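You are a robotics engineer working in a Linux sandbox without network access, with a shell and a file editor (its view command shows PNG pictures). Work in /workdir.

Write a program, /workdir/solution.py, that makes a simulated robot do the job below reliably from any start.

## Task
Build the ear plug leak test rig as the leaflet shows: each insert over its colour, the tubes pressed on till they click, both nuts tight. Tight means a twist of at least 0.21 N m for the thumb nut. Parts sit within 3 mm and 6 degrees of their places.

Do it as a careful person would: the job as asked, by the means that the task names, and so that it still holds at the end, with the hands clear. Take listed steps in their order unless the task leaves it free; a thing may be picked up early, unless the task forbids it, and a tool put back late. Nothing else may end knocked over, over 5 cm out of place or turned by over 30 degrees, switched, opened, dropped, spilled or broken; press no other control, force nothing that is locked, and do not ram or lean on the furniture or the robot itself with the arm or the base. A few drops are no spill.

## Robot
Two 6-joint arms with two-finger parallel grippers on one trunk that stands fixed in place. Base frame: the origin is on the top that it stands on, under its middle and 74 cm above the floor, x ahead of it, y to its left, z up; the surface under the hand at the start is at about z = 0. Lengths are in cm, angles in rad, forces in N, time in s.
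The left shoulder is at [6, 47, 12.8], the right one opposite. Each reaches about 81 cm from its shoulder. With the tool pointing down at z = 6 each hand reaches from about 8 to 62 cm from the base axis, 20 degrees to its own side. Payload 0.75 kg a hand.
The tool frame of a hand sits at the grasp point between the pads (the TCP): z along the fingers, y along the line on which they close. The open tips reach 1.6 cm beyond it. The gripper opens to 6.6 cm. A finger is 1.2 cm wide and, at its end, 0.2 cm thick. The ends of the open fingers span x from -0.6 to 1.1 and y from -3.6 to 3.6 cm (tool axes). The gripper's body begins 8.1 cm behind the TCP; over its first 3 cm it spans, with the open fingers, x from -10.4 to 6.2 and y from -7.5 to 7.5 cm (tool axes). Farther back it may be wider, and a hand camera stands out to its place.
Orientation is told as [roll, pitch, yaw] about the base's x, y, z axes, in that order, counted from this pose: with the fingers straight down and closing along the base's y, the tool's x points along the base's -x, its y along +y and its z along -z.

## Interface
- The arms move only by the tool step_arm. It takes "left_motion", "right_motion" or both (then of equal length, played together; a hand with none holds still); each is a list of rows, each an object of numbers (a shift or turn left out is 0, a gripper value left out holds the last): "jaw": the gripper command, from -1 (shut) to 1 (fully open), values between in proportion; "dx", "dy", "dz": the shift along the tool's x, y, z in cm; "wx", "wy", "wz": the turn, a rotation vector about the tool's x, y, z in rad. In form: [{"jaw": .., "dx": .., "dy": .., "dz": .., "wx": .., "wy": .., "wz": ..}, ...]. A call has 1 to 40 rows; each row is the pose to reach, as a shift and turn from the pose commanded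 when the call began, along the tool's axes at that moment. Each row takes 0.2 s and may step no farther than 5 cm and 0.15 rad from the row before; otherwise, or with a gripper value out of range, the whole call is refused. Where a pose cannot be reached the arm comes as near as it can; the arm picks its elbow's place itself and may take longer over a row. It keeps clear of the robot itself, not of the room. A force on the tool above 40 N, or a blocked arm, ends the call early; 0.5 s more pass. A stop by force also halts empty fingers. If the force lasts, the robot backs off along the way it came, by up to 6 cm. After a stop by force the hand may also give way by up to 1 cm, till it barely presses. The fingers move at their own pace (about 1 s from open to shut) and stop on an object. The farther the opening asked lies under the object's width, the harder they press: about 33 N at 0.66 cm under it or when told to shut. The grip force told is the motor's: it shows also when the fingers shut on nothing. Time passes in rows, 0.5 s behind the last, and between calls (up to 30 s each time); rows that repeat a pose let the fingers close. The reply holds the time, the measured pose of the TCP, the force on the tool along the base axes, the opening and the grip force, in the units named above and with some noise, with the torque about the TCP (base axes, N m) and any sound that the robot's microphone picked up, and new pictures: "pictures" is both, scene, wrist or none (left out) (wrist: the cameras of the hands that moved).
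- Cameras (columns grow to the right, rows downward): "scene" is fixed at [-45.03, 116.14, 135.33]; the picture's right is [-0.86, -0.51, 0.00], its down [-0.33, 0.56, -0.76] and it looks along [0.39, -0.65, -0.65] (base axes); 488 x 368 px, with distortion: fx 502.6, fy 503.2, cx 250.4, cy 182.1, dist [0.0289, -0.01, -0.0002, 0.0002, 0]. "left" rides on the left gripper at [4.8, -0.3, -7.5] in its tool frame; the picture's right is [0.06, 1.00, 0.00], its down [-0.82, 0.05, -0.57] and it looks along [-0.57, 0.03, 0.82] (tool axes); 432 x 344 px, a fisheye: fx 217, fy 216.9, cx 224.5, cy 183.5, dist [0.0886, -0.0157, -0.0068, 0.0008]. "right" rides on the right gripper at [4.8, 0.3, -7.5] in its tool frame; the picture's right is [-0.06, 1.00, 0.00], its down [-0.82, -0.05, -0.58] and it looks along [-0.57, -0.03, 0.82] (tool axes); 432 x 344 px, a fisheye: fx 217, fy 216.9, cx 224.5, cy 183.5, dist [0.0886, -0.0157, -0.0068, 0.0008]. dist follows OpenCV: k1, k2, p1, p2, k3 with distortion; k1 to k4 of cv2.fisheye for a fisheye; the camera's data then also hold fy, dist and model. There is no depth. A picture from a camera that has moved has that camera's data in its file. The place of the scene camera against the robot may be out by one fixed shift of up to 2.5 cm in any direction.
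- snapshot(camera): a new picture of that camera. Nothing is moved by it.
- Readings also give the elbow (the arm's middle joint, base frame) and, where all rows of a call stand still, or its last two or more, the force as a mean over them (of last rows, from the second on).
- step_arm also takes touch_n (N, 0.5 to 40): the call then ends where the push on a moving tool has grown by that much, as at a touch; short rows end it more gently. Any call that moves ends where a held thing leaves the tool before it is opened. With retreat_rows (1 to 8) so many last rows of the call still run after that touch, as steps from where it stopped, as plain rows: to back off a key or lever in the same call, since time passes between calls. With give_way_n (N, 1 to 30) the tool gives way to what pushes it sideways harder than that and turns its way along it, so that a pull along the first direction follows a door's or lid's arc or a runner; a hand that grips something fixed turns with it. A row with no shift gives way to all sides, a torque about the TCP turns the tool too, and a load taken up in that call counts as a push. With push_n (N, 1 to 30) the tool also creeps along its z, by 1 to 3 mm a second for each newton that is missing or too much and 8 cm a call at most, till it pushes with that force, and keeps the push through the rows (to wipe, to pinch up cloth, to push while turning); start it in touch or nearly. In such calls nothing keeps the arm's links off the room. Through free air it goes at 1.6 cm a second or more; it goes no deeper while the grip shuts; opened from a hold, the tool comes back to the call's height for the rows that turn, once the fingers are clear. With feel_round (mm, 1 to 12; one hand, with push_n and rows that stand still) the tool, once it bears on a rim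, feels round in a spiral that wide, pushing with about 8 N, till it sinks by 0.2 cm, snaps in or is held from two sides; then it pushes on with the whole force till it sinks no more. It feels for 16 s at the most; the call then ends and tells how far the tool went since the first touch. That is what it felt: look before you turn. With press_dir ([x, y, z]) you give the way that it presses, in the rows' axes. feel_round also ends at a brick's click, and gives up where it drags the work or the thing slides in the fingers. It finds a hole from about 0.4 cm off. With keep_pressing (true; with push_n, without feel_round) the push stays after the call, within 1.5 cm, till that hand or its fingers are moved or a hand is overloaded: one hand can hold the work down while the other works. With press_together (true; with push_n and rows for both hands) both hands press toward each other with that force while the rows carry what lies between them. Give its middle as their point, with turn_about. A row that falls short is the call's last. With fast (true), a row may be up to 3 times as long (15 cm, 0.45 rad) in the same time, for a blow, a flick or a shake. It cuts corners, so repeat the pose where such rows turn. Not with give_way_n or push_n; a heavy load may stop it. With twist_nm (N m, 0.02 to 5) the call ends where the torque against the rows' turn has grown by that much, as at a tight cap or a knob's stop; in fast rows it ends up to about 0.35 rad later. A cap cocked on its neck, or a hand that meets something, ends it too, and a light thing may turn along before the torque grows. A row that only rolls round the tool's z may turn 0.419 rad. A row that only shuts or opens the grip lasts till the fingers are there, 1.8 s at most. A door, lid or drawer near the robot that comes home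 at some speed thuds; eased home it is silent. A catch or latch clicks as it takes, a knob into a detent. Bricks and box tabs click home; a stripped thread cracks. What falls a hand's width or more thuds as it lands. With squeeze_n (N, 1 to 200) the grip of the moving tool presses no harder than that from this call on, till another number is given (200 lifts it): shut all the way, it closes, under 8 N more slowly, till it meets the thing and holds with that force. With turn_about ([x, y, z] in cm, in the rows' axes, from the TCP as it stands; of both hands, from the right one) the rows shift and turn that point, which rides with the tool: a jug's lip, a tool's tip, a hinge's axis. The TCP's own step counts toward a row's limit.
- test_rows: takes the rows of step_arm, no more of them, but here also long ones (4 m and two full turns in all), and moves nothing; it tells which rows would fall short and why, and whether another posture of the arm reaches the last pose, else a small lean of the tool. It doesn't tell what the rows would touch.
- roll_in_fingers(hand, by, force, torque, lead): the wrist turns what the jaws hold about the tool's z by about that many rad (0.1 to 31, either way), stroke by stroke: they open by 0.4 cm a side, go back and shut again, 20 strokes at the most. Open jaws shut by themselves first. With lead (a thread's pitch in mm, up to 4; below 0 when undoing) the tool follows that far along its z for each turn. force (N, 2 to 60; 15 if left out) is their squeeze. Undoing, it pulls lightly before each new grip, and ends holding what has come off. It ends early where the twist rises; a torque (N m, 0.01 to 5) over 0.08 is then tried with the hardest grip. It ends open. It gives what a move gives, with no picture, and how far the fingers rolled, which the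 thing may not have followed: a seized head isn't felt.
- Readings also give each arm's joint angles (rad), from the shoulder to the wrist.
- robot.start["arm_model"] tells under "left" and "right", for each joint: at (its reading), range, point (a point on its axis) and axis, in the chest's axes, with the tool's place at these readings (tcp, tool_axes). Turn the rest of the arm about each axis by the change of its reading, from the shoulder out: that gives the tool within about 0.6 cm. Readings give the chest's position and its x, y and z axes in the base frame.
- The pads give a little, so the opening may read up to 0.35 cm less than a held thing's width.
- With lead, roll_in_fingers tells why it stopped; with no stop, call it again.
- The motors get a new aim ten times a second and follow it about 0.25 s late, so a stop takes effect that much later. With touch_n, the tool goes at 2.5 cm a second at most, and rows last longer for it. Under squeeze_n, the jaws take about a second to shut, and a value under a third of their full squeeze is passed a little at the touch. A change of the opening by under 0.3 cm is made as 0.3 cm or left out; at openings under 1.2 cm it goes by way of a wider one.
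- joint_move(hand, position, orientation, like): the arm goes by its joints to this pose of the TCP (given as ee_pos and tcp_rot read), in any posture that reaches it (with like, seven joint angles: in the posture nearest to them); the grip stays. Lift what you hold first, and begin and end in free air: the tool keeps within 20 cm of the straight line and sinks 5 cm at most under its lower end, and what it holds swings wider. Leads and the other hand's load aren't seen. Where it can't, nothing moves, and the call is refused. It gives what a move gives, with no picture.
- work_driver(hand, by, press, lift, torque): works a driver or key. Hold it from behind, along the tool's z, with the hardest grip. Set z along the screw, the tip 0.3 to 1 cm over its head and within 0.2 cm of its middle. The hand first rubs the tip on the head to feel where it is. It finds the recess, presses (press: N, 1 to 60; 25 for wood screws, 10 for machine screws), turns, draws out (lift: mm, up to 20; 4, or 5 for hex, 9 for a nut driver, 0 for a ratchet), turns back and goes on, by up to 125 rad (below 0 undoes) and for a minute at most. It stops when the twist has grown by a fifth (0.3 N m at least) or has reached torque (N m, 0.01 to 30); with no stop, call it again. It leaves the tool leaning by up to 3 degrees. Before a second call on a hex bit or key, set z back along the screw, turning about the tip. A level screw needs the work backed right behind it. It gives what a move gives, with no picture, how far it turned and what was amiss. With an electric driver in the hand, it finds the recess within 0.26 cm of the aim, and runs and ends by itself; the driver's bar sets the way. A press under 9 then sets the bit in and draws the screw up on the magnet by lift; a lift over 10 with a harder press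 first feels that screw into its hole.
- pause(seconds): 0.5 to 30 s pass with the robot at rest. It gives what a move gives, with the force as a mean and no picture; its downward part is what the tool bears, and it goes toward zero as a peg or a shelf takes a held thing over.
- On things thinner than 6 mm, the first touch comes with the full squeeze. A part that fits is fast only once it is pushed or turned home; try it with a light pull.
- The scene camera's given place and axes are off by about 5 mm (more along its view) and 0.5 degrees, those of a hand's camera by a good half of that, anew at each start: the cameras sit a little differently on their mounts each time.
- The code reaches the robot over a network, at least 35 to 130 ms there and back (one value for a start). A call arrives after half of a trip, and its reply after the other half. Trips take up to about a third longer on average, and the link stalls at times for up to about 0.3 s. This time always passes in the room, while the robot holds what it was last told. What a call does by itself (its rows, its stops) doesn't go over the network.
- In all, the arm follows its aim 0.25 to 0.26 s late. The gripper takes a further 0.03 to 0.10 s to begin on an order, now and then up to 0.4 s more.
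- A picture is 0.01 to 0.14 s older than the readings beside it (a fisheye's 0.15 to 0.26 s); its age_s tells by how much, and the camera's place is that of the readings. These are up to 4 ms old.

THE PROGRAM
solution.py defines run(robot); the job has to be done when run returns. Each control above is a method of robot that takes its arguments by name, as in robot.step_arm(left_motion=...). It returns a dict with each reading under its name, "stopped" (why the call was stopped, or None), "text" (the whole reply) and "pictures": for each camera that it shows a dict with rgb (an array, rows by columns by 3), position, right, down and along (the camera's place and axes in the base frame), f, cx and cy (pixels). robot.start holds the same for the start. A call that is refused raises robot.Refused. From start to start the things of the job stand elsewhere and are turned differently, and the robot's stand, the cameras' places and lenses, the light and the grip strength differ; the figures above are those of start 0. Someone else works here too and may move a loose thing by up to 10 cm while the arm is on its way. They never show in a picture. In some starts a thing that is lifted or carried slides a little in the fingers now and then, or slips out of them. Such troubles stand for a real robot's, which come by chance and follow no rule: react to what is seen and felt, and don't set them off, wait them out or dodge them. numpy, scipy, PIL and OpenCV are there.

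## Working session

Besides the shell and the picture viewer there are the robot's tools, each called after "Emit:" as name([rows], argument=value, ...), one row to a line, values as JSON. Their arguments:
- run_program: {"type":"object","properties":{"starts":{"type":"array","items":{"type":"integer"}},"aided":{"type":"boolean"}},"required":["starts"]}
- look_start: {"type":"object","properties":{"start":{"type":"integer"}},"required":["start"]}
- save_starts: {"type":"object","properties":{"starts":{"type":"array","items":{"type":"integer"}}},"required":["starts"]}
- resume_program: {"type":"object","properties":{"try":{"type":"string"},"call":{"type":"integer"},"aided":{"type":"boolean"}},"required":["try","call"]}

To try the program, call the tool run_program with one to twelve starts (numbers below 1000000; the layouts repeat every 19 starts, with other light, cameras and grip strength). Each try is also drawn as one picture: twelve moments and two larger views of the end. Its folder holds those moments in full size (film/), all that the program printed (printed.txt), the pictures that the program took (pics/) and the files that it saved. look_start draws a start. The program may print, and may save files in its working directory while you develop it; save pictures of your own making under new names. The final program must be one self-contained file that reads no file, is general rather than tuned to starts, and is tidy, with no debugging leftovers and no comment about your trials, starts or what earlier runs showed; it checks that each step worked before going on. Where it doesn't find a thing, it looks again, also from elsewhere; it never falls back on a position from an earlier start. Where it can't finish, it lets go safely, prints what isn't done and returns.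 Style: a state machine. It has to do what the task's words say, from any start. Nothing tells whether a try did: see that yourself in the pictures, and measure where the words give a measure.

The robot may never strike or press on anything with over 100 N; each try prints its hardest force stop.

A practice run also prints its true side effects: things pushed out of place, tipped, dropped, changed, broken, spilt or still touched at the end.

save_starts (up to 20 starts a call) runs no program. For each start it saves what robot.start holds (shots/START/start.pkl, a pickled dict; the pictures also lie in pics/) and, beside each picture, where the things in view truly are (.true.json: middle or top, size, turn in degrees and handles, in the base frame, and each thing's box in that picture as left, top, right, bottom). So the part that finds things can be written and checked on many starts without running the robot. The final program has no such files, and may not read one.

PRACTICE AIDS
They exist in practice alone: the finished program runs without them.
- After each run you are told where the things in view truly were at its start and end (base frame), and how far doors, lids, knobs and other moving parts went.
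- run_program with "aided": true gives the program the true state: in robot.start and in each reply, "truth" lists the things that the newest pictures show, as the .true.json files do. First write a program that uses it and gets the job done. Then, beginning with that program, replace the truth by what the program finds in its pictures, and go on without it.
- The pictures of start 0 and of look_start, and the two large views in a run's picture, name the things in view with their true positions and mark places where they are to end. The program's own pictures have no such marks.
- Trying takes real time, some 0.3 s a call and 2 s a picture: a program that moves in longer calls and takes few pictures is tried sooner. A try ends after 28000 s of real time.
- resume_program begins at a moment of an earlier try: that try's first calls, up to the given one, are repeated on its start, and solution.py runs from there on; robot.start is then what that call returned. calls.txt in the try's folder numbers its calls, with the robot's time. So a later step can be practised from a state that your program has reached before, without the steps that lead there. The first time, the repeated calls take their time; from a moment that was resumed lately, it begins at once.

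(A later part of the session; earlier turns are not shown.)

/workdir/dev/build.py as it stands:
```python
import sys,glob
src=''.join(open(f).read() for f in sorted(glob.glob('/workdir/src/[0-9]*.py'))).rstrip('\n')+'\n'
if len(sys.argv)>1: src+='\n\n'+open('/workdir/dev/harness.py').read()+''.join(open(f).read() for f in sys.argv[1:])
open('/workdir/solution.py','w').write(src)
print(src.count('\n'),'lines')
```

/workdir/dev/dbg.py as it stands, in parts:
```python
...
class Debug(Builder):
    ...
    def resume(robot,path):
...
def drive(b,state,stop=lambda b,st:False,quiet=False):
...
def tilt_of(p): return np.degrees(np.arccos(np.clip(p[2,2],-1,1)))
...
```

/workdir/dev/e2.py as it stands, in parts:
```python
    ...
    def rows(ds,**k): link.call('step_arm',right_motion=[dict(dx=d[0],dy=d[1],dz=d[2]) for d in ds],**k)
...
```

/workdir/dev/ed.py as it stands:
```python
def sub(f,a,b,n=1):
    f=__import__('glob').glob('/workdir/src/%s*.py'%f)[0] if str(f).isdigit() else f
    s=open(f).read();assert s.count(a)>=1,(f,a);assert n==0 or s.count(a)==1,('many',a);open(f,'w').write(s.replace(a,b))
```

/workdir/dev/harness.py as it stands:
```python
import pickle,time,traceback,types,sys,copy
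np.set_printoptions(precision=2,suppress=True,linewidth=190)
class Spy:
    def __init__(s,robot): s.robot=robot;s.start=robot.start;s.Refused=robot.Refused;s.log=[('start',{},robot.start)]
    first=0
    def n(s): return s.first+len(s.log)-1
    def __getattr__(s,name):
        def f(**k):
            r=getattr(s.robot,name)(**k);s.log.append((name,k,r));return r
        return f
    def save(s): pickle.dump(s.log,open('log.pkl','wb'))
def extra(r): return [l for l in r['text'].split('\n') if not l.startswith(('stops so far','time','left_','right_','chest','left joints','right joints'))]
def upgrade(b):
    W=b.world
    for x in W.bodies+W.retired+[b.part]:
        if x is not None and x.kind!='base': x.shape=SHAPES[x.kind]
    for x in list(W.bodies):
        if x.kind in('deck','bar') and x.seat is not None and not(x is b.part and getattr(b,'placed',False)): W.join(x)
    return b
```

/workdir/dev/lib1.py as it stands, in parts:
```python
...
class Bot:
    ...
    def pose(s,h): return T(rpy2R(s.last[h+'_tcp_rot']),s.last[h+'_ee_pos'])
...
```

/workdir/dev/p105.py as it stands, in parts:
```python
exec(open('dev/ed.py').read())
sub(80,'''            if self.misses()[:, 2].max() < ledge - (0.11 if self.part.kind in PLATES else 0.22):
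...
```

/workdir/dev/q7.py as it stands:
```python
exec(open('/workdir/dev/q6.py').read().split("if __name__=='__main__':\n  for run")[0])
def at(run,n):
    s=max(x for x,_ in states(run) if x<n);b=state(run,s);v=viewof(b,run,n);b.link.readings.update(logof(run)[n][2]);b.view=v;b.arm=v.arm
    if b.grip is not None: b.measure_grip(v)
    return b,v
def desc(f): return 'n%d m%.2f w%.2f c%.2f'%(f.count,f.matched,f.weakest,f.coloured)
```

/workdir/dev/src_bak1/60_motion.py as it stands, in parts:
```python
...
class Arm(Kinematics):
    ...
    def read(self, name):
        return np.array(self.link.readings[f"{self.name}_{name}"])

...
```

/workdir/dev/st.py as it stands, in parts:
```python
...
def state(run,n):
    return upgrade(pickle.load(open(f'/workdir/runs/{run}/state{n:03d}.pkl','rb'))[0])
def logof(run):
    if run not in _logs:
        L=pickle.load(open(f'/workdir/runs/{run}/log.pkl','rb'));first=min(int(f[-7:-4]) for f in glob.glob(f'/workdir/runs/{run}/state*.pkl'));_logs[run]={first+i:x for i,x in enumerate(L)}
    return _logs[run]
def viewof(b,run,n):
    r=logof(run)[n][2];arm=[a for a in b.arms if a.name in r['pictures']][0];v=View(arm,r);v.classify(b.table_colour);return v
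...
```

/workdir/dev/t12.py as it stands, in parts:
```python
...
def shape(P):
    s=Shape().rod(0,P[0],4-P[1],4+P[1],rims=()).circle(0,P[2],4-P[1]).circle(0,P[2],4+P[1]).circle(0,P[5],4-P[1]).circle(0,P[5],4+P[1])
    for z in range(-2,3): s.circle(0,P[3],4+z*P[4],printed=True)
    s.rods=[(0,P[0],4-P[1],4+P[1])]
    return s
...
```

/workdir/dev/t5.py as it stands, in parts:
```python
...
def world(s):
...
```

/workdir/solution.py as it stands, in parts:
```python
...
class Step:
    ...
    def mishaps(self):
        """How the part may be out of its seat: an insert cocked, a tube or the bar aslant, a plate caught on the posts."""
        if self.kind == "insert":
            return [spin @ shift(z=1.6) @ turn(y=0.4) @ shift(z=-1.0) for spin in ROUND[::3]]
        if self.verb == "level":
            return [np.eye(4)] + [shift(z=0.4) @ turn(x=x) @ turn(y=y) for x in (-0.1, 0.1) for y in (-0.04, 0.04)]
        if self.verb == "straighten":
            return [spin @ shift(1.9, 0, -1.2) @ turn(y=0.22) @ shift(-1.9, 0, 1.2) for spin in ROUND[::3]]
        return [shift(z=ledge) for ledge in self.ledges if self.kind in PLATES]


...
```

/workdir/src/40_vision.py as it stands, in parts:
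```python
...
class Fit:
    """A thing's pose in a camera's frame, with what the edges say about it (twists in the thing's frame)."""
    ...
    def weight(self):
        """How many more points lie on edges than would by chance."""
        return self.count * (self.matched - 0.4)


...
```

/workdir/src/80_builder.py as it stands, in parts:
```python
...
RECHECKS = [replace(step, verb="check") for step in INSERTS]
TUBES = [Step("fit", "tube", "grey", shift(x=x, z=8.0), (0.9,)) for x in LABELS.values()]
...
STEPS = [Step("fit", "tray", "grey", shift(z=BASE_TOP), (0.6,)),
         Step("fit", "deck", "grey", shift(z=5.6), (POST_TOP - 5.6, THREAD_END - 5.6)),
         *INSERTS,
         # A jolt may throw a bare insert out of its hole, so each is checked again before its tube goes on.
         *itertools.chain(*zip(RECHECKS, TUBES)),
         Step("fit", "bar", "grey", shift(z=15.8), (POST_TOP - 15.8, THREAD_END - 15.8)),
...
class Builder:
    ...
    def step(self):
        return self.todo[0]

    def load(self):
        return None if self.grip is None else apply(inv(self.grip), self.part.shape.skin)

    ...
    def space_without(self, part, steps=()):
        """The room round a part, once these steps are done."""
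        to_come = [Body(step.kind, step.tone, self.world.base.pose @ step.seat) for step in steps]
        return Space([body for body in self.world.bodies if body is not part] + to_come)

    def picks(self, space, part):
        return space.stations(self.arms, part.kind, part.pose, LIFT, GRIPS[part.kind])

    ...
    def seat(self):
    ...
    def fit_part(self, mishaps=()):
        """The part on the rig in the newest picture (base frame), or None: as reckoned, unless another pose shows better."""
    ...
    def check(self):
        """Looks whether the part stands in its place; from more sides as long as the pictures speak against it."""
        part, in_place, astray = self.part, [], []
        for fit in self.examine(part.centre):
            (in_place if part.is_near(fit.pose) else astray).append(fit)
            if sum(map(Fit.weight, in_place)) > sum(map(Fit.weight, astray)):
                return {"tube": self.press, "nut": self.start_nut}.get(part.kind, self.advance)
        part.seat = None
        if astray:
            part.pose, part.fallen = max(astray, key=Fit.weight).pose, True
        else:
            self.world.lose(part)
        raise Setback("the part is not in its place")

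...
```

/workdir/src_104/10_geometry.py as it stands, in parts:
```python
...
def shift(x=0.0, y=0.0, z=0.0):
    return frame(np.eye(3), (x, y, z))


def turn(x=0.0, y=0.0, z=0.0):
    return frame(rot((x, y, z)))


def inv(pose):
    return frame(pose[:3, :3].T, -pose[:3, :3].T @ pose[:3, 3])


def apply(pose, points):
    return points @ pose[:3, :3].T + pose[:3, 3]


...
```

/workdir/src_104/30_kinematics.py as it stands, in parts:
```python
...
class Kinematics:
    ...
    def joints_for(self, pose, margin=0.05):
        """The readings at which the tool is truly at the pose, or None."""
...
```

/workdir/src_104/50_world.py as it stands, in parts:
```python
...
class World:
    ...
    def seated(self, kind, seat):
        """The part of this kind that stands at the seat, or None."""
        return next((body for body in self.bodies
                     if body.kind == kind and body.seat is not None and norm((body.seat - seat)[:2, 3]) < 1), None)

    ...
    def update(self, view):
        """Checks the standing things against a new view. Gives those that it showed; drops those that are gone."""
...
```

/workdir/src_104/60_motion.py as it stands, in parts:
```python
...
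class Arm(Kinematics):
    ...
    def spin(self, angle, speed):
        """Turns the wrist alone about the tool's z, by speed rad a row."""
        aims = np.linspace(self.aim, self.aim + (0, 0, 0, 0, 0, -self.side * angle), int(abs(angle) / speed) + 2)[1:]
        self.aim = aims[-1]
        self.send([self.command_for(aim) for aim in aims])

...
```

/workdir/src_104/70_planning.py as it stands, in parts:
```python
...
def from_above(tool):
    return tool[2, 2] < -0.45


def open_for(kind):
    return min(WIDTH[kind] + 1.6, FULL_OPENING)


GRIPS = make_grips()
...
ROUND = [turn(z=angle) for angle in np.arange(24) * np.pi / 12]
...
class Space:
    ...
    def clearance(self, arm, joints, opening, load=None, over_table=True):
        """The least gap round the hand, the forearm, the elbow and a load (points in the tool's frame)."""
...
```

```bash
cd /workdir && python - <<'E'
exec(open('dev/ed.py').read())
sub(80,'if sum(map(Fit.weight, in_place)) > sum(map(Fit.weight, astray)):','if 1.5 * sum(map(Fit.weight, in_place)) > sum(map(Fit.weight, astray)):')
E
cat > dev/x23.py <<'E'
CASES={'104_start190':(209,221),'104_start191':(713,)}
def run(robot):
    def miss(c):
        L=pickle.load(open('/workdir/runs/%s/log.pkl'%c[0],'rb'));r=L[c[1]][2]
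        return abs(r['time']-robot.start['time'])
    run,n=min([(r,n) for r in CASES for n in CASES[r]],key=miss)
    b,st=Debug.resume(robot,'/workdir/runs/%s/state%03d.pkl'%(run,n))
    if n==713: drive(b,b.seat,lambda b,st:st==b.run_down or b.setbacks>9,quiet=True)
    else:
        b.todo=STEPS[STEPS.index(RECHECKS[0] if n==209 else TUBES[0]):]
        drive(b,b.plan,lambda b,st:b.step is TUBES[1] or b.setbacks>6,quiet=True)
    print(*[l[:110] for l in open('log.txt') if 'SETB' in l or 'recognise' in l or ' check ' in l])
E
python dev/build.py dev/dbg.py dev/x23.py; ls runs/104_start191/state71*; grep -n "^221\b\|^713\b" runs/104_start19[01]/calls.txt | cut -c1-160; head -3 runs/104_start190/calls.txt | cut -c1-160
```

```text
2431 lines
runs/104_start191/state710.pkl
runs/104_start191/state713.pkl
runs/104_start191/state719.pkl
runs/104_start190/calls.txt:221:221 595.7 s step_arm
runs/104_start190/calls.txt:713:713 1464.1 s joint_move
runs/104_start191/calls.txt:221:221 625.5 s step_arm
runs/104_start191/calls.txt:713:713 1840.8 s step_arm
1 1.2 s joint_move
2 4.5 s step_arm
3 5.3 s joint_move
```

Emit:
resume_program(try="104_start190", call=221, aided=true)

```text
start 190: the program ran to its end; ended at 1737 s after 335 calls; force stops 0; side effects: none; picture: runs/105_start190/film.png
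truly, at the start (base frame, cm): leak rig base middle [32.3, -1.0, 9.5], turned -80.0 degrees; drip tray middle [17.8, 3.5, 1.3], turned -78.0 degrees; deck plate middle [35.0, 16.0, 0.5], turned 0.0 degrees; canal insert middle [6.1, -7.5, 2.2], turned -169.0 degrees; canal insert middle [27.0, -17.4, 2.2], turned -14.0 degrees; canal insert middle [36.4, 26.8, 2.2], turned -58.0 degrees; clamp bar middle [41.6, -35.2, 0.6], turned 74.0 degrees; water tube middle [45.5, 7.4, 1.5], turned 37.0 degrees; water tube middle [45.1, -2.0, 1.5], turned -97.0 degrees; water tube middle [17.5, -37.2, 1.5], turned 165.0 degrees; thumb nut middle [29.2, 24.5, 0.8], turned 117.0 degrees; thumb nut middle [12.8, 17.3, 0.8], turned -146.0 degrees; teal swim shirt middle [33.3, 62.0, 3.0], its own corners (two of the hem, then the upper outer ends) [[25.6, 64.1, 0.2], [32.2, 59.1, 0.5], [32.1, 53.4, 0.1], [27.8, 70.9, 0.1]], the middle of its top edge [43.2, 59.5, 0.9], 18% lying open
truly, at the end (base frame, cm): leak rig base middle [32.3, -1.0, 9.5], turned -80.0 degrees; drip tray middle [32.2, -1.1, 2.9], turned -80.0 degrees; deck plate middle [32.3, -1.0, 6.1], turned 100.0 degrees; canal insert middle [31.0, 4.3, 8.4], turned -91.0 degrees; canal insert middle [32.4, -1.0, 7.8], turned 3.0 degrees; canal insert middle [33.3, -6.2, 7.8], turned -68.0 degrees; clamp bar middle [41.6, -35.2, 0.6], turned 74.0 degrees; water tube middle [45.5, 7.4, 1.5], turned 37.0 degrees; water tube middle [45.1, -2.0, 1.5], turned -97.0 degrees; water tube middle [19.7, -29.9, 1.5], turned 135.0 degrees; thumb nut middle [29.2, 24.5, 0.8], turned 117.0 degrees; thumb nut middle [12.8, 17.3, 0.8], turned -146.0 degrees; teal swim shirt middle [33.3, 62.0, 3.0], its own corners (two of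 the hem, then the upper outer ends) [[25.6, 64.1, 0.2], [32.2, 59.1, 0.5], [32.1, 53.4, 0.1], [27.8, 70.9, 0.1]], the middle of its top edge [43.2, 59.5, 0.9], 18% lying open
 place
#297 dislodge insert: the part lies out of reach
#358 search insert: the blue insert is nowhere to be seen
SETBACK Setback (check the blue insert at x = -5.2): the tube does not go in
 #265 t695/140 recover check the blue insert at x = -5.2
 #267 t700/150 plan check the blue insert at x = -5.2
 #267 t700/150 reroute check the blue insert at x = -5.2
 #267 t700/152 carry check the blue insert at x = -5.2
 #267 t700/152 arrive check the blue insert at x = -5.2
 #269 t714/166 seat check the blue insert at x = -5.2
 #275 t728/180 release check the blue insert at x = -5.2
 #282 t740/190 plan check the blue insert at x = -5.2
 #282 t740/190 check check the blue insert at x = -5.2
 SETBACK Setback (check the blue insert at x = -5.2): the part is not in its place
 #295 t789/235 recover check the blue insert at x = -5.2
 #297 t794/241 plan check the blue insert at x = -5.2
 #297 t794/241 choose check the blue insert at x = -5.2
 #297 t794/242 dislodge check the blue insert at x = -5.2
 SETBACK Setback (check the blue insert at x = -5.2): the part lies out of reach
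 #297 t794/245 recover check the blue insert at x = -5.2
 #299 t804/253 plan check the blue insert at x = -5.2
 #299 t804/253 search check the blue insert at x = -5.2
 SETBACK Setback (check the blue insert at x = -5.2): the blue insert is nowhere to be seen
 #358 t1007/427 recover check the blue insert at x = -5.2
 #360 t1011/431 plan check the blue insert at x = -5.2
 #360 t1011/431 search check the blue insert at x = -5.2
 SETBACK Setback (check the blue insert at x = -5.2): the blue insert is nowhere to be seen
 #420 t1228/617 recover check the blue insert at x = -5.2
 #422 t1232/621 plan check the blue insert at x = -5.2
 #422 t1232/621 search check the blue insert at x = -5.2
 SETBACK Setback (check the blue insert at x = -5.2): the blue insert is nowhere to be seen
 #479 t1442/781 recover check the blue insert at x = -5.2
 #481 t1447/784 plan check the blue insert at x = -5.2
 #481 t1447/784 search check the blue insert at x = -5.2
    recognise insert [42.    4.4   2.33] {0: 0, 53: 15, 90: 21, 123: 24} (array([41.61,  4.44,  1.54]), 'tilt 1    recognise insert [41.61  4.44  1.54] {0: 0, 53: 20, 90: 14, 123: 12} None
    recognise insert [42.4   4.    2.33] {0: 0, 53: 18, 90: 15, 123: 0} (array([40.05,  4.06,  2.32]), 'tilt 53    recognise insert [40.05  4.06  2.32] {0: 0, 53: 0, 90: 0, 123: 0} None
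 SETBACK Setback (check the blue insert at x = -5.2): the blue insert is nowhere to be seen
```

```bash
cd /workdir && sed -n 1,135p src/70_planning.py; sed -n 195,218p src/70_planning.py; R=runs/105_start190; python - <<'E'
import cv2,numpy as np,glob
R='/workdir/runs/105_start190/'
fs=[f for f in sorted(glob.glob(R+'v2[89]*.jpg'))][:8];print(fs)
ims=[cv2.resize(cv2.imread(f),None,fx=0.55,fy=0.55,interpolation=cv2.INTER_AREA) for f in fs]
while len(ims)<8: ims.append(ims[0]*0)
cv2.imwrite('/workdir/dev/m.png',np.vstack([np.hstack(ims[:4]),np.hstack(ims[4:])]))
E
```

```text
# ---------------------------------------------------------------------------------- planning

FREE_AIR = 1.5  # the clearance that fast moves keep
LIFT = 5.5      # how high a part is lifted off the table
UNSEEN = 3.5    # the height of what may lie on the table unnoticed
SHOVE = 6.0     # how far a part is pushed that no grip reaches
POKER = 0.4     # the opening of the fingers for that


def grip_at(x, z, tilt, back=0.0):
    """The tool in a part's frame, closing along its y, with a point back from the fingertips at (x, z)."""
    return shift(x=x, z=z) @ turn(y=tilt) @ DOWN @ shift(*(0, 0, back) - FINGERTIP)


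def make_grips():
    """The ways to hold each part, with a cost for each."""
    grips = {}
    for kind, tips in (("tray", 1.0), ("deck", 0.15), ("bar", 0.15)):
        grips[kind] = [(abs(tilt) + 0.25 * abs(x), grip_at(x, tips + 0.55 * abs(np.sin(tilt)), tilt))
                       for tilt in np.radians([-40, -30, -20, -14, -7, 0, 10, 20, 30]) for x in (-1.5, -0.75, 0, 0.75, 1.5)]
    grips["insert"] = [(1.5 * abs(tilt), grip_at(0, 1.9 + 0.3 * abs(tilt), tilt, 0.55))
                       for tilt in np.radians([-40, -25, -12, 0, 12, 25, 40])]
    grips["insert"] += [(2.0, grip_at(0, 1.6, tilt, 0.7)) for tilt in np.radians([-100, -80, -60, 60, 80, 100])]
    grips["tube"] = [(cost, grip_at(0, height, np.radians(tilt), 1.25)) for cost, tilt, height in
                     ((0.5, -58, 5), (0.4, -45, 5.5), (0.3, -33, 6), (2.5, 33, 6), (1.3, 45, 5.5), (0.9, 58, 5))]
    grips["tube"] += [(1 + 0.1 * abs(height - 4), grip_at(0, height, tilt, 1.15))
                      for tilt in np.radians([-90, -79, -68, 68, 79, 90]) for height in (1.8, 4.0, 6.2)]
    grips["nut"] = [(0.0, shift(z=0.4 + FINGERTIP[2]) @ DOWN)]
    grips["nut"] += [(1 + abs(tilt), grip_at(0, min(0.75 + 0.4 * abs(tilt), 1.05), tilt, 0.55))
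                     for tilt in np.radians([-80, -45, -34, -17, 17, 34, 45, 80])]
    grips["nut"] += [(cost + 1, shift(z=1.5) @ turn(y=np.pi) @ grip) for cost, grip in grips["nut"]]  # hub up
    return grips


def from_above(tool):
    return tool[2, 2] < -0.45


def open_for(kind):
    return min(WIDTH[kind] + 1.6, FULL_OPENING)


GRIPS = make_grips()
ON_NUT = GRIPS["nut"][:1]
ON_RIM = [(6 * abs(tilt), grip_at(-0.45 * np.sign(tilt), 8.0 + 0.55 * abs(np.sin(tilt)), tilt))
          for tilt in np.radians([0, -8, 8, -16, 16, -24, 24])]
ROUND = [turn(z=angle) for angle in np.arange(24) * np.pi / 12]
SYMMETRIES = {"tray": ROUND[::12], "deck": ROUND[::12], "bar": ROUND[::12], "insert": ROUND, "nut": ROUND,
              "tube": ROUND + [shift(z=8.0) @ turn(y=np.pi) @ spin for spin in ROUND]}


@dataclass
class Station:
    """A place where the tool takes or leaves a part, and the upright way to it from free air."""
    arm: Arm
    grip: np.ndarray      # the tool in the part's frame
    symmetry: np.ndarray  # the turn of the part's frame that the grip is counted in
    height: float
    top: np.ndarray       # the joints at the top of the way
    cost: float

    def tool(self, pose):
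        return pose @ self.symmetry @ self.grip


class Space:
    """The distance to the nearest obstacle on a grid, and ways for the arms through it."""

    LOW, HIGH, STEP, CAP = np.array([-24.0, -62.0, -1.0]), np.array([68.0, 62.0, 62.0]), 0.5, 7.0

    def __init__(self, bodies):
        self.posts = [apply(body.pose, POST_CORES) for body in bodies if body.kind == "base"]  # too thin for the grid
        self.field = np.full(np.rint((self.HIGH - self.LOW) / self.STEP).astype(int), self.CAP, np.float32)
        for body in FIXTURES + bodies:
            extent = apply(body.pose, body.shape.skin)
            first = np.maximum((extent.min(0) - self.CAP - 2 - self.LOW) / self.STEP, 0).astype(int)
            last = np.minimum((extent.max(0) + self.CAP + 2 - self.LOW) / self.STEP, self.field.shape).astype(int)
            window = tuple(slice(a, max(a, b)) for a, b in zip(first, last))
            cells = np.moveaxis(np.mgrid[window], 0, -1)
            gaps = body.shape.distance(apply(inv(body.pose), self.LOW + self.STEP * cells.reshape(-1, 3)))
            self.field[window] = np.minimum(self.field[window], gaps.reshape(cells.shape[:3]))

    def gap(self, points):
        index = np.moveaxis((points - self.LOW) / self.STEP, -1, 0)
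        return np.minimum(map_coordinates(self.field, index, order=1, mode="nearest"),
                          np.minimum(self.HIGH[0] - points[..., 0], self.HIGH[1] - abs(points[..., 1])))

    def clearance(self, arm, joints, opening, load=None, over_table=True):
        """The least gap round the hand, the forearm, the elbow and a load (points in the tool's frame)."""
        links = arm.true_links(joints)
        hand, tips = apply(links[-1], HAND_SKIN), apply(links[-1], fingers(opening).reshape(-1, 3))
        forearm = np.linspace(links[2, :3, 3], links[3, :3, 3], 8)
        low = np.vstack([hand, tips] + ([] if load is None else [apply(links[-1], load)]))
        table = low[:, 2].min() - UNSEEN if over_table else hand[:, 2].min()
        wall = self.HIGH[1] - abs(apply(links[1], UPPER_ARM * (0, 0, 1))[1]) - 8.0
        posts = [norm(np.maximum(abs(apply(inv(links[-1]), cores)[:, None] - HAND_MIDDLES) - HAND_HALVES, 0)).min() - 0.45
                 for cores in self.posts]
        return min(self.gap(low).min(), np.minimum(self.gap(forearm), forearm[:, 2]).min() - 3.2, table, wall, *posts)

    def way_out(self, points):
        """A small level shift that frees a part from what it lies against."""
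        shifts = np.vstack([np.zeros(3), ring(0.7, 12), ring(1.4, 12)])
        gaps = self.gap(points + shifts[:, None]).min(1)
        return shifts[np.argmax(np.minimum(gaps, 1.2) - 0.2 * norm(shifts))]

    def way_up(self, arm, tool, opening, load=None, rise=LIFT, least=0.3):
        """The upright way from the tool's pose into free air, rise high at least: (height, joints, cost), or None."""
        tightest, strain = self.CAP, 0
        for height in np.r_[0, np.arange(1.0, rise, 1.5), np.arange(rise, 24, 1.5)]:
            joints = arm.joints_for(shift(z=height) @ tool)
            if joints is None:
                return None
            tightest = min(tightest, self.clearance(arm, joints, opening, over_table=False))
            if tightest < least:
                return None
            strain = max(strain, 0.75 - joints[2], 0.5 - joints[4], (abs(joints[[3, 5]]) - (1.3, 2.5)).max())
            if height >= rise and self.clearance(arm, joints, opening, load) >= FREE_AIR:
                cost = 1.0 / min(tightest, 2.5) + 2 * strain + 0.02 * height + 0.1 * abs(joints[5]) + 0.1 * abs(joints[3])
                return height, joints, cost
        return None

    def station(self, arm, kind, pose, grip, symmetry, rise, least=0.3, carried=True):
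        """The station for this grip on a part at the pose, or None."""
        tool, opening = pose @ symmetry @ grip, open_for(kind)
        level = abs(tool[2, 1]) < (0.5 if SHAPES[kind].boxes else 0.135)
        if not (level and from_above(tool)) or apply(tool, fingers(opening))[..., 2].min() < -0.2:
            return None
        load = apply(inv(symmetry @ grip), SHAPES[kind].skin) if carried else None
        way = self.way_up(arm, tool, opening, load, rise, least)
        return way and Station(arm, grip, symmetry, *way)

    def best_station(self, arm, kind, pose, grip, rise, **options):
        stations = (self.station(arm, kind, pose, grip, symmetry, rise, **options) for symmetry in SYMMETRIES[kind])
        return min(filter(None, stations), key=lambda station: station.cost, default=None)

                return min(options, key=lambda option: option[0])[1:]
        raise Setback("there is no spot to set the part down")

    def shove(self, arms, part, with_part):
        """How to push a part into the open, or over if it stands on edge: (arm, joints above, start, shift), or None."""
        skin, ways = apply(part.pose, part.shape.skin), []
        middle = np.r_[part.centre[:2], 0.6 * skin[:, 2].max()]
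        for way in ring(1.0, 16):
            room = self.gap(skin + np.outer(np.arange(SHOVE), way)[:, None]).min(1)
            behind = ((middle - skin[abs(np.cross(skin - middle, way)[:, 2]) < 1.2]) @ way).max()
            if room.min() > min(room[0], 0.5) - 0.15:
                strain = min(norm(arm.shoulder - middle - SHOVE * way) for arm in arms)
                ways.append((0.3 * behind + 0.1 * strain - min(room[-1], 4), way, middle - behind * way))
        for _, way, touch in sorted(ways, key=lambda option: option[0]):
            options = []
            for arm, yaw, pitch, gap in itertools.product(arms, np.arange(12) * np.pi / 6, (-0.5, 0, 0.5), (1.3, 2.8)):
                start = pointing_down(touch - gap * way, yaw, pitch) @ shift(*-FINGERTIP)
                if (down := with_part.way_up(arm, start, POKER)) and all(
                        self.way_up(arm, shift(*way * far) @ start, POKER) for far in (2, 4, SHOVE + gap - 1)):
                    options.append((down[2], arm, down[1], start, way * (SHOVE + gap - 1)))
            if options:
                return min(options, key=lambda option: option[0])[1:]
        return None

['/workdir/runs/105_start190/v282.jpg', '/workdir/runs/105_start190/v285.jpg', '/workdir/runs/105_start190/v288.jpg', '/workdir/runs/105_start190/v291.jpg', '/workdir/runs/105_start190/v295.jpg', '/workdir/runs/105_start190/v297.jpg', '/workdir/runs/105_start190/v299.jpg']
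```

View /workdir/dev/m.png

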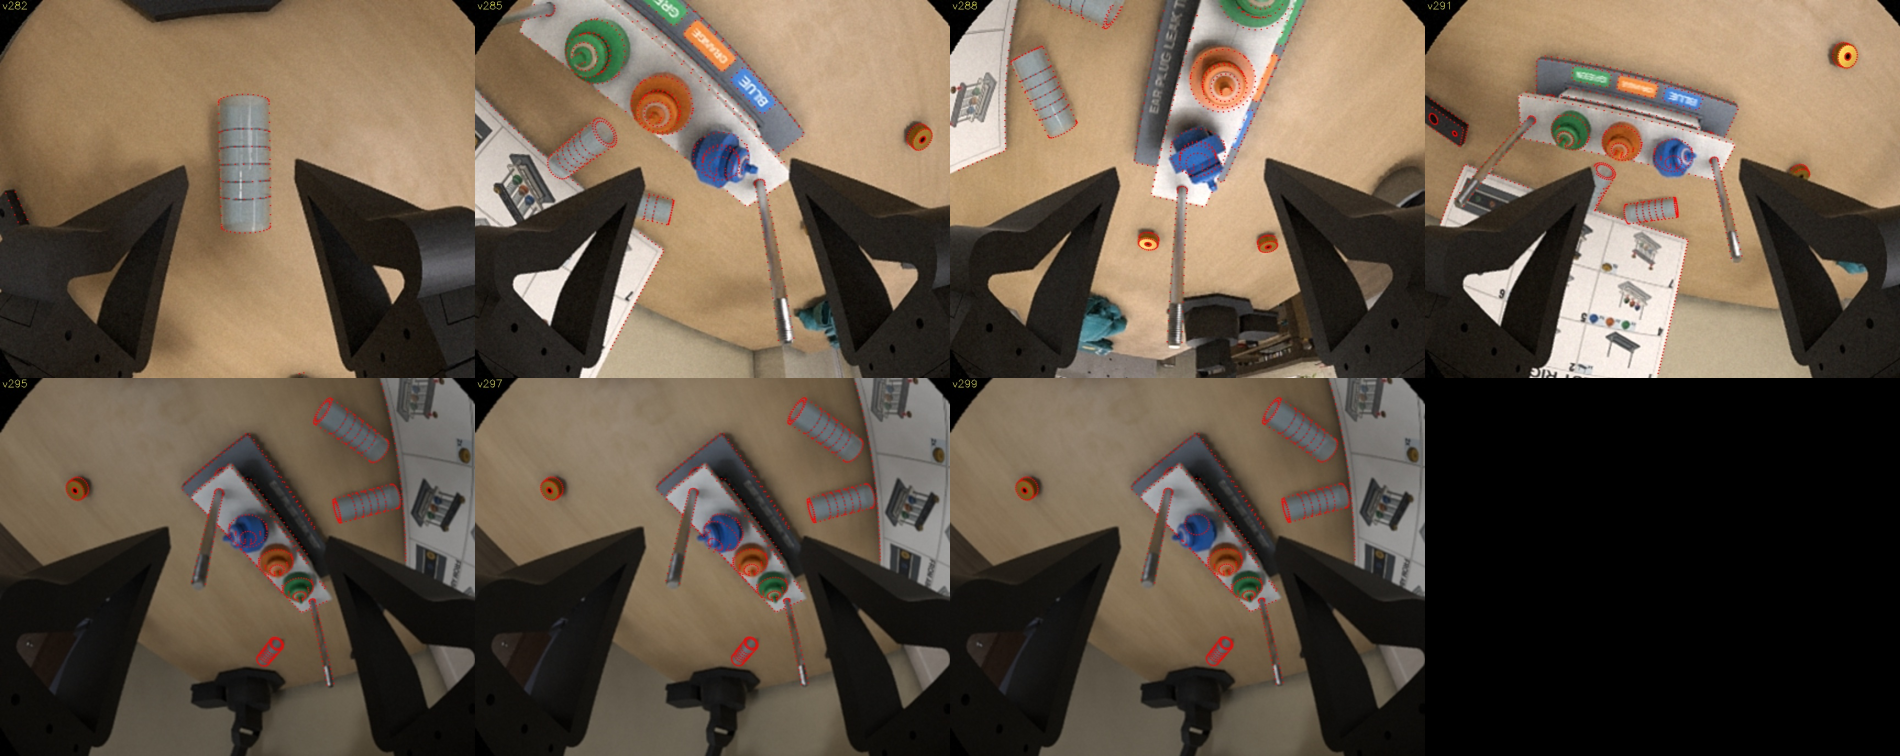

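```bash
cd /workdir && sed -n 135,160p src/70_planning.py; cat > dev/q44.py <<'E'
exec(open('/workdir/dev/q7.py').read())
b=state('105_start190',295);b.todo=STEPS[5:];part=b.part
print(tilt_of(part.pose),(inv(b.world.base.pose)@part.pose).round(2))
sp=b.space_without(part);rows=[]
for arm in b.arms:
  for gi,(c,g) in enumerate(GRIPS['insert']):
    for si,s in enumerate(ROUND):
        tool=part.pose@s@g
        if abs(tool[2,1])>0.3 or not from_above(tool): continue
        cl=[]
        for h in (0,1,2.5,4,5.5,7,8.5,10,11.5,13):
            j=arm.joints_for(shift(z=h)@tool);cl.append(-9 if j is None else sp.clearance(arm,j,open_for('insert'),over_table=False))
        rows.append((min(cl),arm.name,gi,si,round(tool[2,1],2),np.round(cl,1)))
for r in sorted(rows,key=lambda r:-r[0])[:12]: print(r)
E
python dev/q44.py
```

```text
    def stations(self, arms, kind, pose, rise, grips, **options):
        """The best station for each arm and grip that has one."""
        found = {}
        for arm, (cost, grip) in itertools.product(arms, grips):
            station = self.best_station(arm, kind, pose, grip, rise, **options)
            if station:
                station.cost += cost / 2
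                found[arm, id(grip)] = station
        return found

    def reaches(self, arms, part):
        """Whether some grip takes the part with room to spare."""
        return any(self.station(arm, part.kind, part.pose, grip, symmetry, LIFT, least=0.6)
                   for _, grip in GRIPS[part.kind] for arm in arms for symmetry in SYMMETRIES[part.kind])

    @staticmethod
    def direct(picks, drops):
        """The cheapest pair of stations with the same arm and grip: (cost, pick, drop)."""
        pairs = [(pick.cost + drops[key].cost, pick, drops[key]) for key, pick in picks.items() if key in drops]
        return min(pairs, key=lambda pair: pair[0], default=(np.inf, None, None))

    def free_spots(self, kind, rests, arms):
        """Poses on the table that are handy for these arms, the roomiest first."""
        spots = []
        for x, y, rest in itertools.product(range(8, 46, 2), range(-30, 31, 2), rests):
29.243930791499366 [[ 0.63 -0.76 -0.13 -4.94]
 [ 0.64  0.61 -0.47  0.83]
 [ 0.44  0.22  0.87  6.58]
 [ 0.    0.    0.    1.  ]]
(np.float64(0.5342654585838318), 'right', 0, 12, np.float64(-0.22), array([0.5, 1.2, 1.2, 1.3, 1.5, 1.6, 1.7, 1.8, 2.2, 3.2]))
(np.float64(0.5342654585838318), 'right', 6, 0, np.float64(0.22), array([0.5, 1.1, 1.2, 1.5, 1.7, 1.7, 1.8, 1.8, 2.2, 3.2]))
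(np.float64(0.42137864232063293), 'left', 1, 3, np.float64(-0.15), array([0.4, 0.6, 0.6, 0.6, 0.6, 0.6, 0.6, 0.7, 1.2, 1.9]))
(np.float64(0.42137864232063293), 'left', 5, 15, np.float64(0.15), array([0.4, 0.7, 0.7, 0.7, 0.7, 0.7, 0.7, 0.7, 1.2, 1.9]))
(np.float64(0.42137864232063293), 'right', 1, 3, np.float64(-0.15), array([0.4, 0.6, 0.6, 0.6, 0.6, 0.6, 0.6, 0.7, 1.2, 1.9]))
(np.float64(0.42137864232063293), 'right', 5, 15, np.float64(0.15), array([0.4, 0.7, 0.7, 0.7, 0.7, 0.7, 0.7, 0.7, 1.2, 1.9]))
(np.float64(0.36859381198883057), 'left', 4, 15, np.float64(0.15), array([0.4, 0.4, 0.4, 0.4, 0.4, 0.4, 0.4, 0.7, 1.2, 1.8]))
(np.float64(0.36859381198883057), 'right', 4, 15, np.float64(0.15), array([0.4, 0.4, 0.4, 0.4, 0.4, 0.4, 0.4, 0.7, 1.2, 1.8]))
(np.float64(0.31248870491981506), 'left', 2, 3, np.float64(-0.15), array([0.3, 0.3, 0.3, 0.3, 0.3, 0.3, 0.3, 0.6, 1.2, 1.8]))
(np.float64(0.31248870491981506), 'right', 2, 3, np.float64(-0.15), array([0.3, 0.3, 0.3, 0.3, 0.3, 0.3, 0.3, 0.6, 1.2, 1.8]))
(np.float64(0.24946816265583038), 'left', 5, 14, np.float64(0.03), array([0.2, 0.2, 0.2, 0.2, 0.2, 0.2, 0.3, 0.6, 0.9, 2. ]))
(np.float64(0.24946816265583038), 'right', 5, 14, np.float64(0.03), array([0.2, 0.2, 0.2, 0.2, 0.2, 0.2, 0.3, 0.6, 0.9, 2. ]))
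```

```bash
cd /workdir && cat > dev/q45.py <<'E'
exec(open('/workdir/dev/q7.py').read())
def one(a):
    run,n,looks,tilts=a
    b=state(run,n);b.world.base.shape.pitch=0;L=logof(run)
    x=b.step.seat[0,3] if b.step.kind=='insert' else -5.2;b.todo=[s for s in RECHECKS if abs(s.seat[0,3]-x)<.1]
    part=b.part=b.world.seated('insert',b.step.seat);seat=b.world.base.pose@b.step.seat
    M=[spin@shift(z=z)@turn(y=t)@shift(z=-1.0) for spin in ROUND[::3] for t,z in tilts]
    mishaps=[seat@m@inv(seat)@part.pose for m in M];o=[];fits=[]
    for k in looks:
        b.view=viewof(b,run,k);b.world.update(b.view);f=b.fit_part(mishaps)
        if f: fits.append(f);o.append('w%.0f t%.0f %s'%(f.weight(),tilt_of(f.pose),apply(f.pose,part.shape.skin.mean(0)).round(1)))
    T=[(t['centre'],t['tilt']) for t in L[looks[0]][2].get('truth',[]) if 'insert' in t['name'] and t['tilt']>10]
    part.pose=max(fits,key=Fit.weight).pose;part.seat=None;sp=b.space_without(part)
    return run,tilts,T,o,(inv(seat)@part.pose@shift(z=1))[:3,3].round(2),len(b.picks(sp,part))
import multiprocessing as mp
A=[(r,n,l,t) for r,n,l in (('105_start190',282,(285,288,291,295)),('104_start190',209,(212,215,218,221)),('084_start146',271,(274,277,280,284))) for t in (((0.4,1.6),),((0.4,1.6),(0.85,1.9)))]
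with mp.get_context('fork').Pool(2) as p:
    for r in p.imap(one,A): print(*r,flush=True)
E
timeout 300 python dev/q45.py
```

```text
105_start190 ((0.4, 1.6),) [([31.0, 4.3, 8.4], 60)] ['w31 t29 [31.2  4.1  8.6]', 'w25 t31 [31.4  4.4  8.5]'] [0.14 0.36 1.85] 0
105_start190 ((0.4, 1.6), (0.85, 1.9)) [([31.0, 4.3, 8.4], 60)] ['w73 t60 [31.1  4.5  8.3]', 'w60 t59 [31.   4.4  8.4]', 'w39 t59 [31.2  4.5  8.3]', 'w42 t58 [31.   4.3  8.2]'] [0.39 0.48 2.06] 2
104_start190 ((0.4, 1.6),) [([31.1, 4.4, 8.5], 44)] ['w53 t43 [31.2  4.5  8.6]', 'w41 t43 [31.2  4.5  8.3]', 'w34 t16 [31.5  4.2  8.5]', 'w23 t0 [31.5  4.2  7.9]'] [0.33 0.35 2.  ] 5
104_start190 ((0.4, 1.6), (0.85, 1.9)) [([31.1, 4.4, 8.5], 44)] ['w55 t44 [31.2  4.5  8.6]', 'w43 t44 [31.2  4.5  8.3]', 'w34 t16 [31.5  4.2  8.5]', 'w41 t42 [31.3  4.4  8.3]'] [0.36 0.31 2.05] 5
084_start146 ((0.4, 1.6),) [] ['w69 t37 [32.9  3.1  8.5]', 'w70 t37 [32.9  3.   8.5]', 'w16 t6 [32.7  2.6  7.6]', 'w34 t34 [32.9  2.9  8.4]'] [ 0.4  -0.13  1.84] 11
084_start146 ((0.4, 1.6), (0.85, 1.9)) [] ['w71 t37 [32.9  3.1  8.5]', 'w70 t37 [32.9  3.   8.5]', 'w41 t37 [32.9  3.   8.4]', 'w34 t36 [32.9  2.9  8.5]'] [ 0.34 -0.15  1.83] 9
```

```bash
cd /workdir && python - <<'E'
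exec(open('dev/ed.py').read())
sub(80,'''            return [spin @ shift(z=1.6) @ turn(y=0.4) @ shift(z=-1.0) for spin in ROUND[::3]]
''','''            return [spin @ shift(z=z) @ turn(y=tilt) @ shift(z=-1.0)
                    for spin in ROUND[::3] for z, tilt in ((1.6, 0.4), (1.9, 0.85))]
''')
E
python dev/build.py && python -c "import ast;ast.parse(open('solution.py').read())" && grep -n "print(\|open(\|pickle\|Debug\|truth" solution.py; cp solution.py solution_106.py; rm -rf src_106; cp -r src src_106; md5sum solution.py; diff <(cat src_091/*.py) <(cat src/*.py) | grep -c '^[<>]'
```

```text
2304 lines
1577:        print("Not done: " + "; ".join(map(str, self.todo)) if self.todo else "The rig is built.")
1580:        print(f"Setback{f' ({self.step})' if self.todo else ''}: {setback}")
3ebbeb287ca58cf2e28d9d63fd3f11e9  solution.py
164
```

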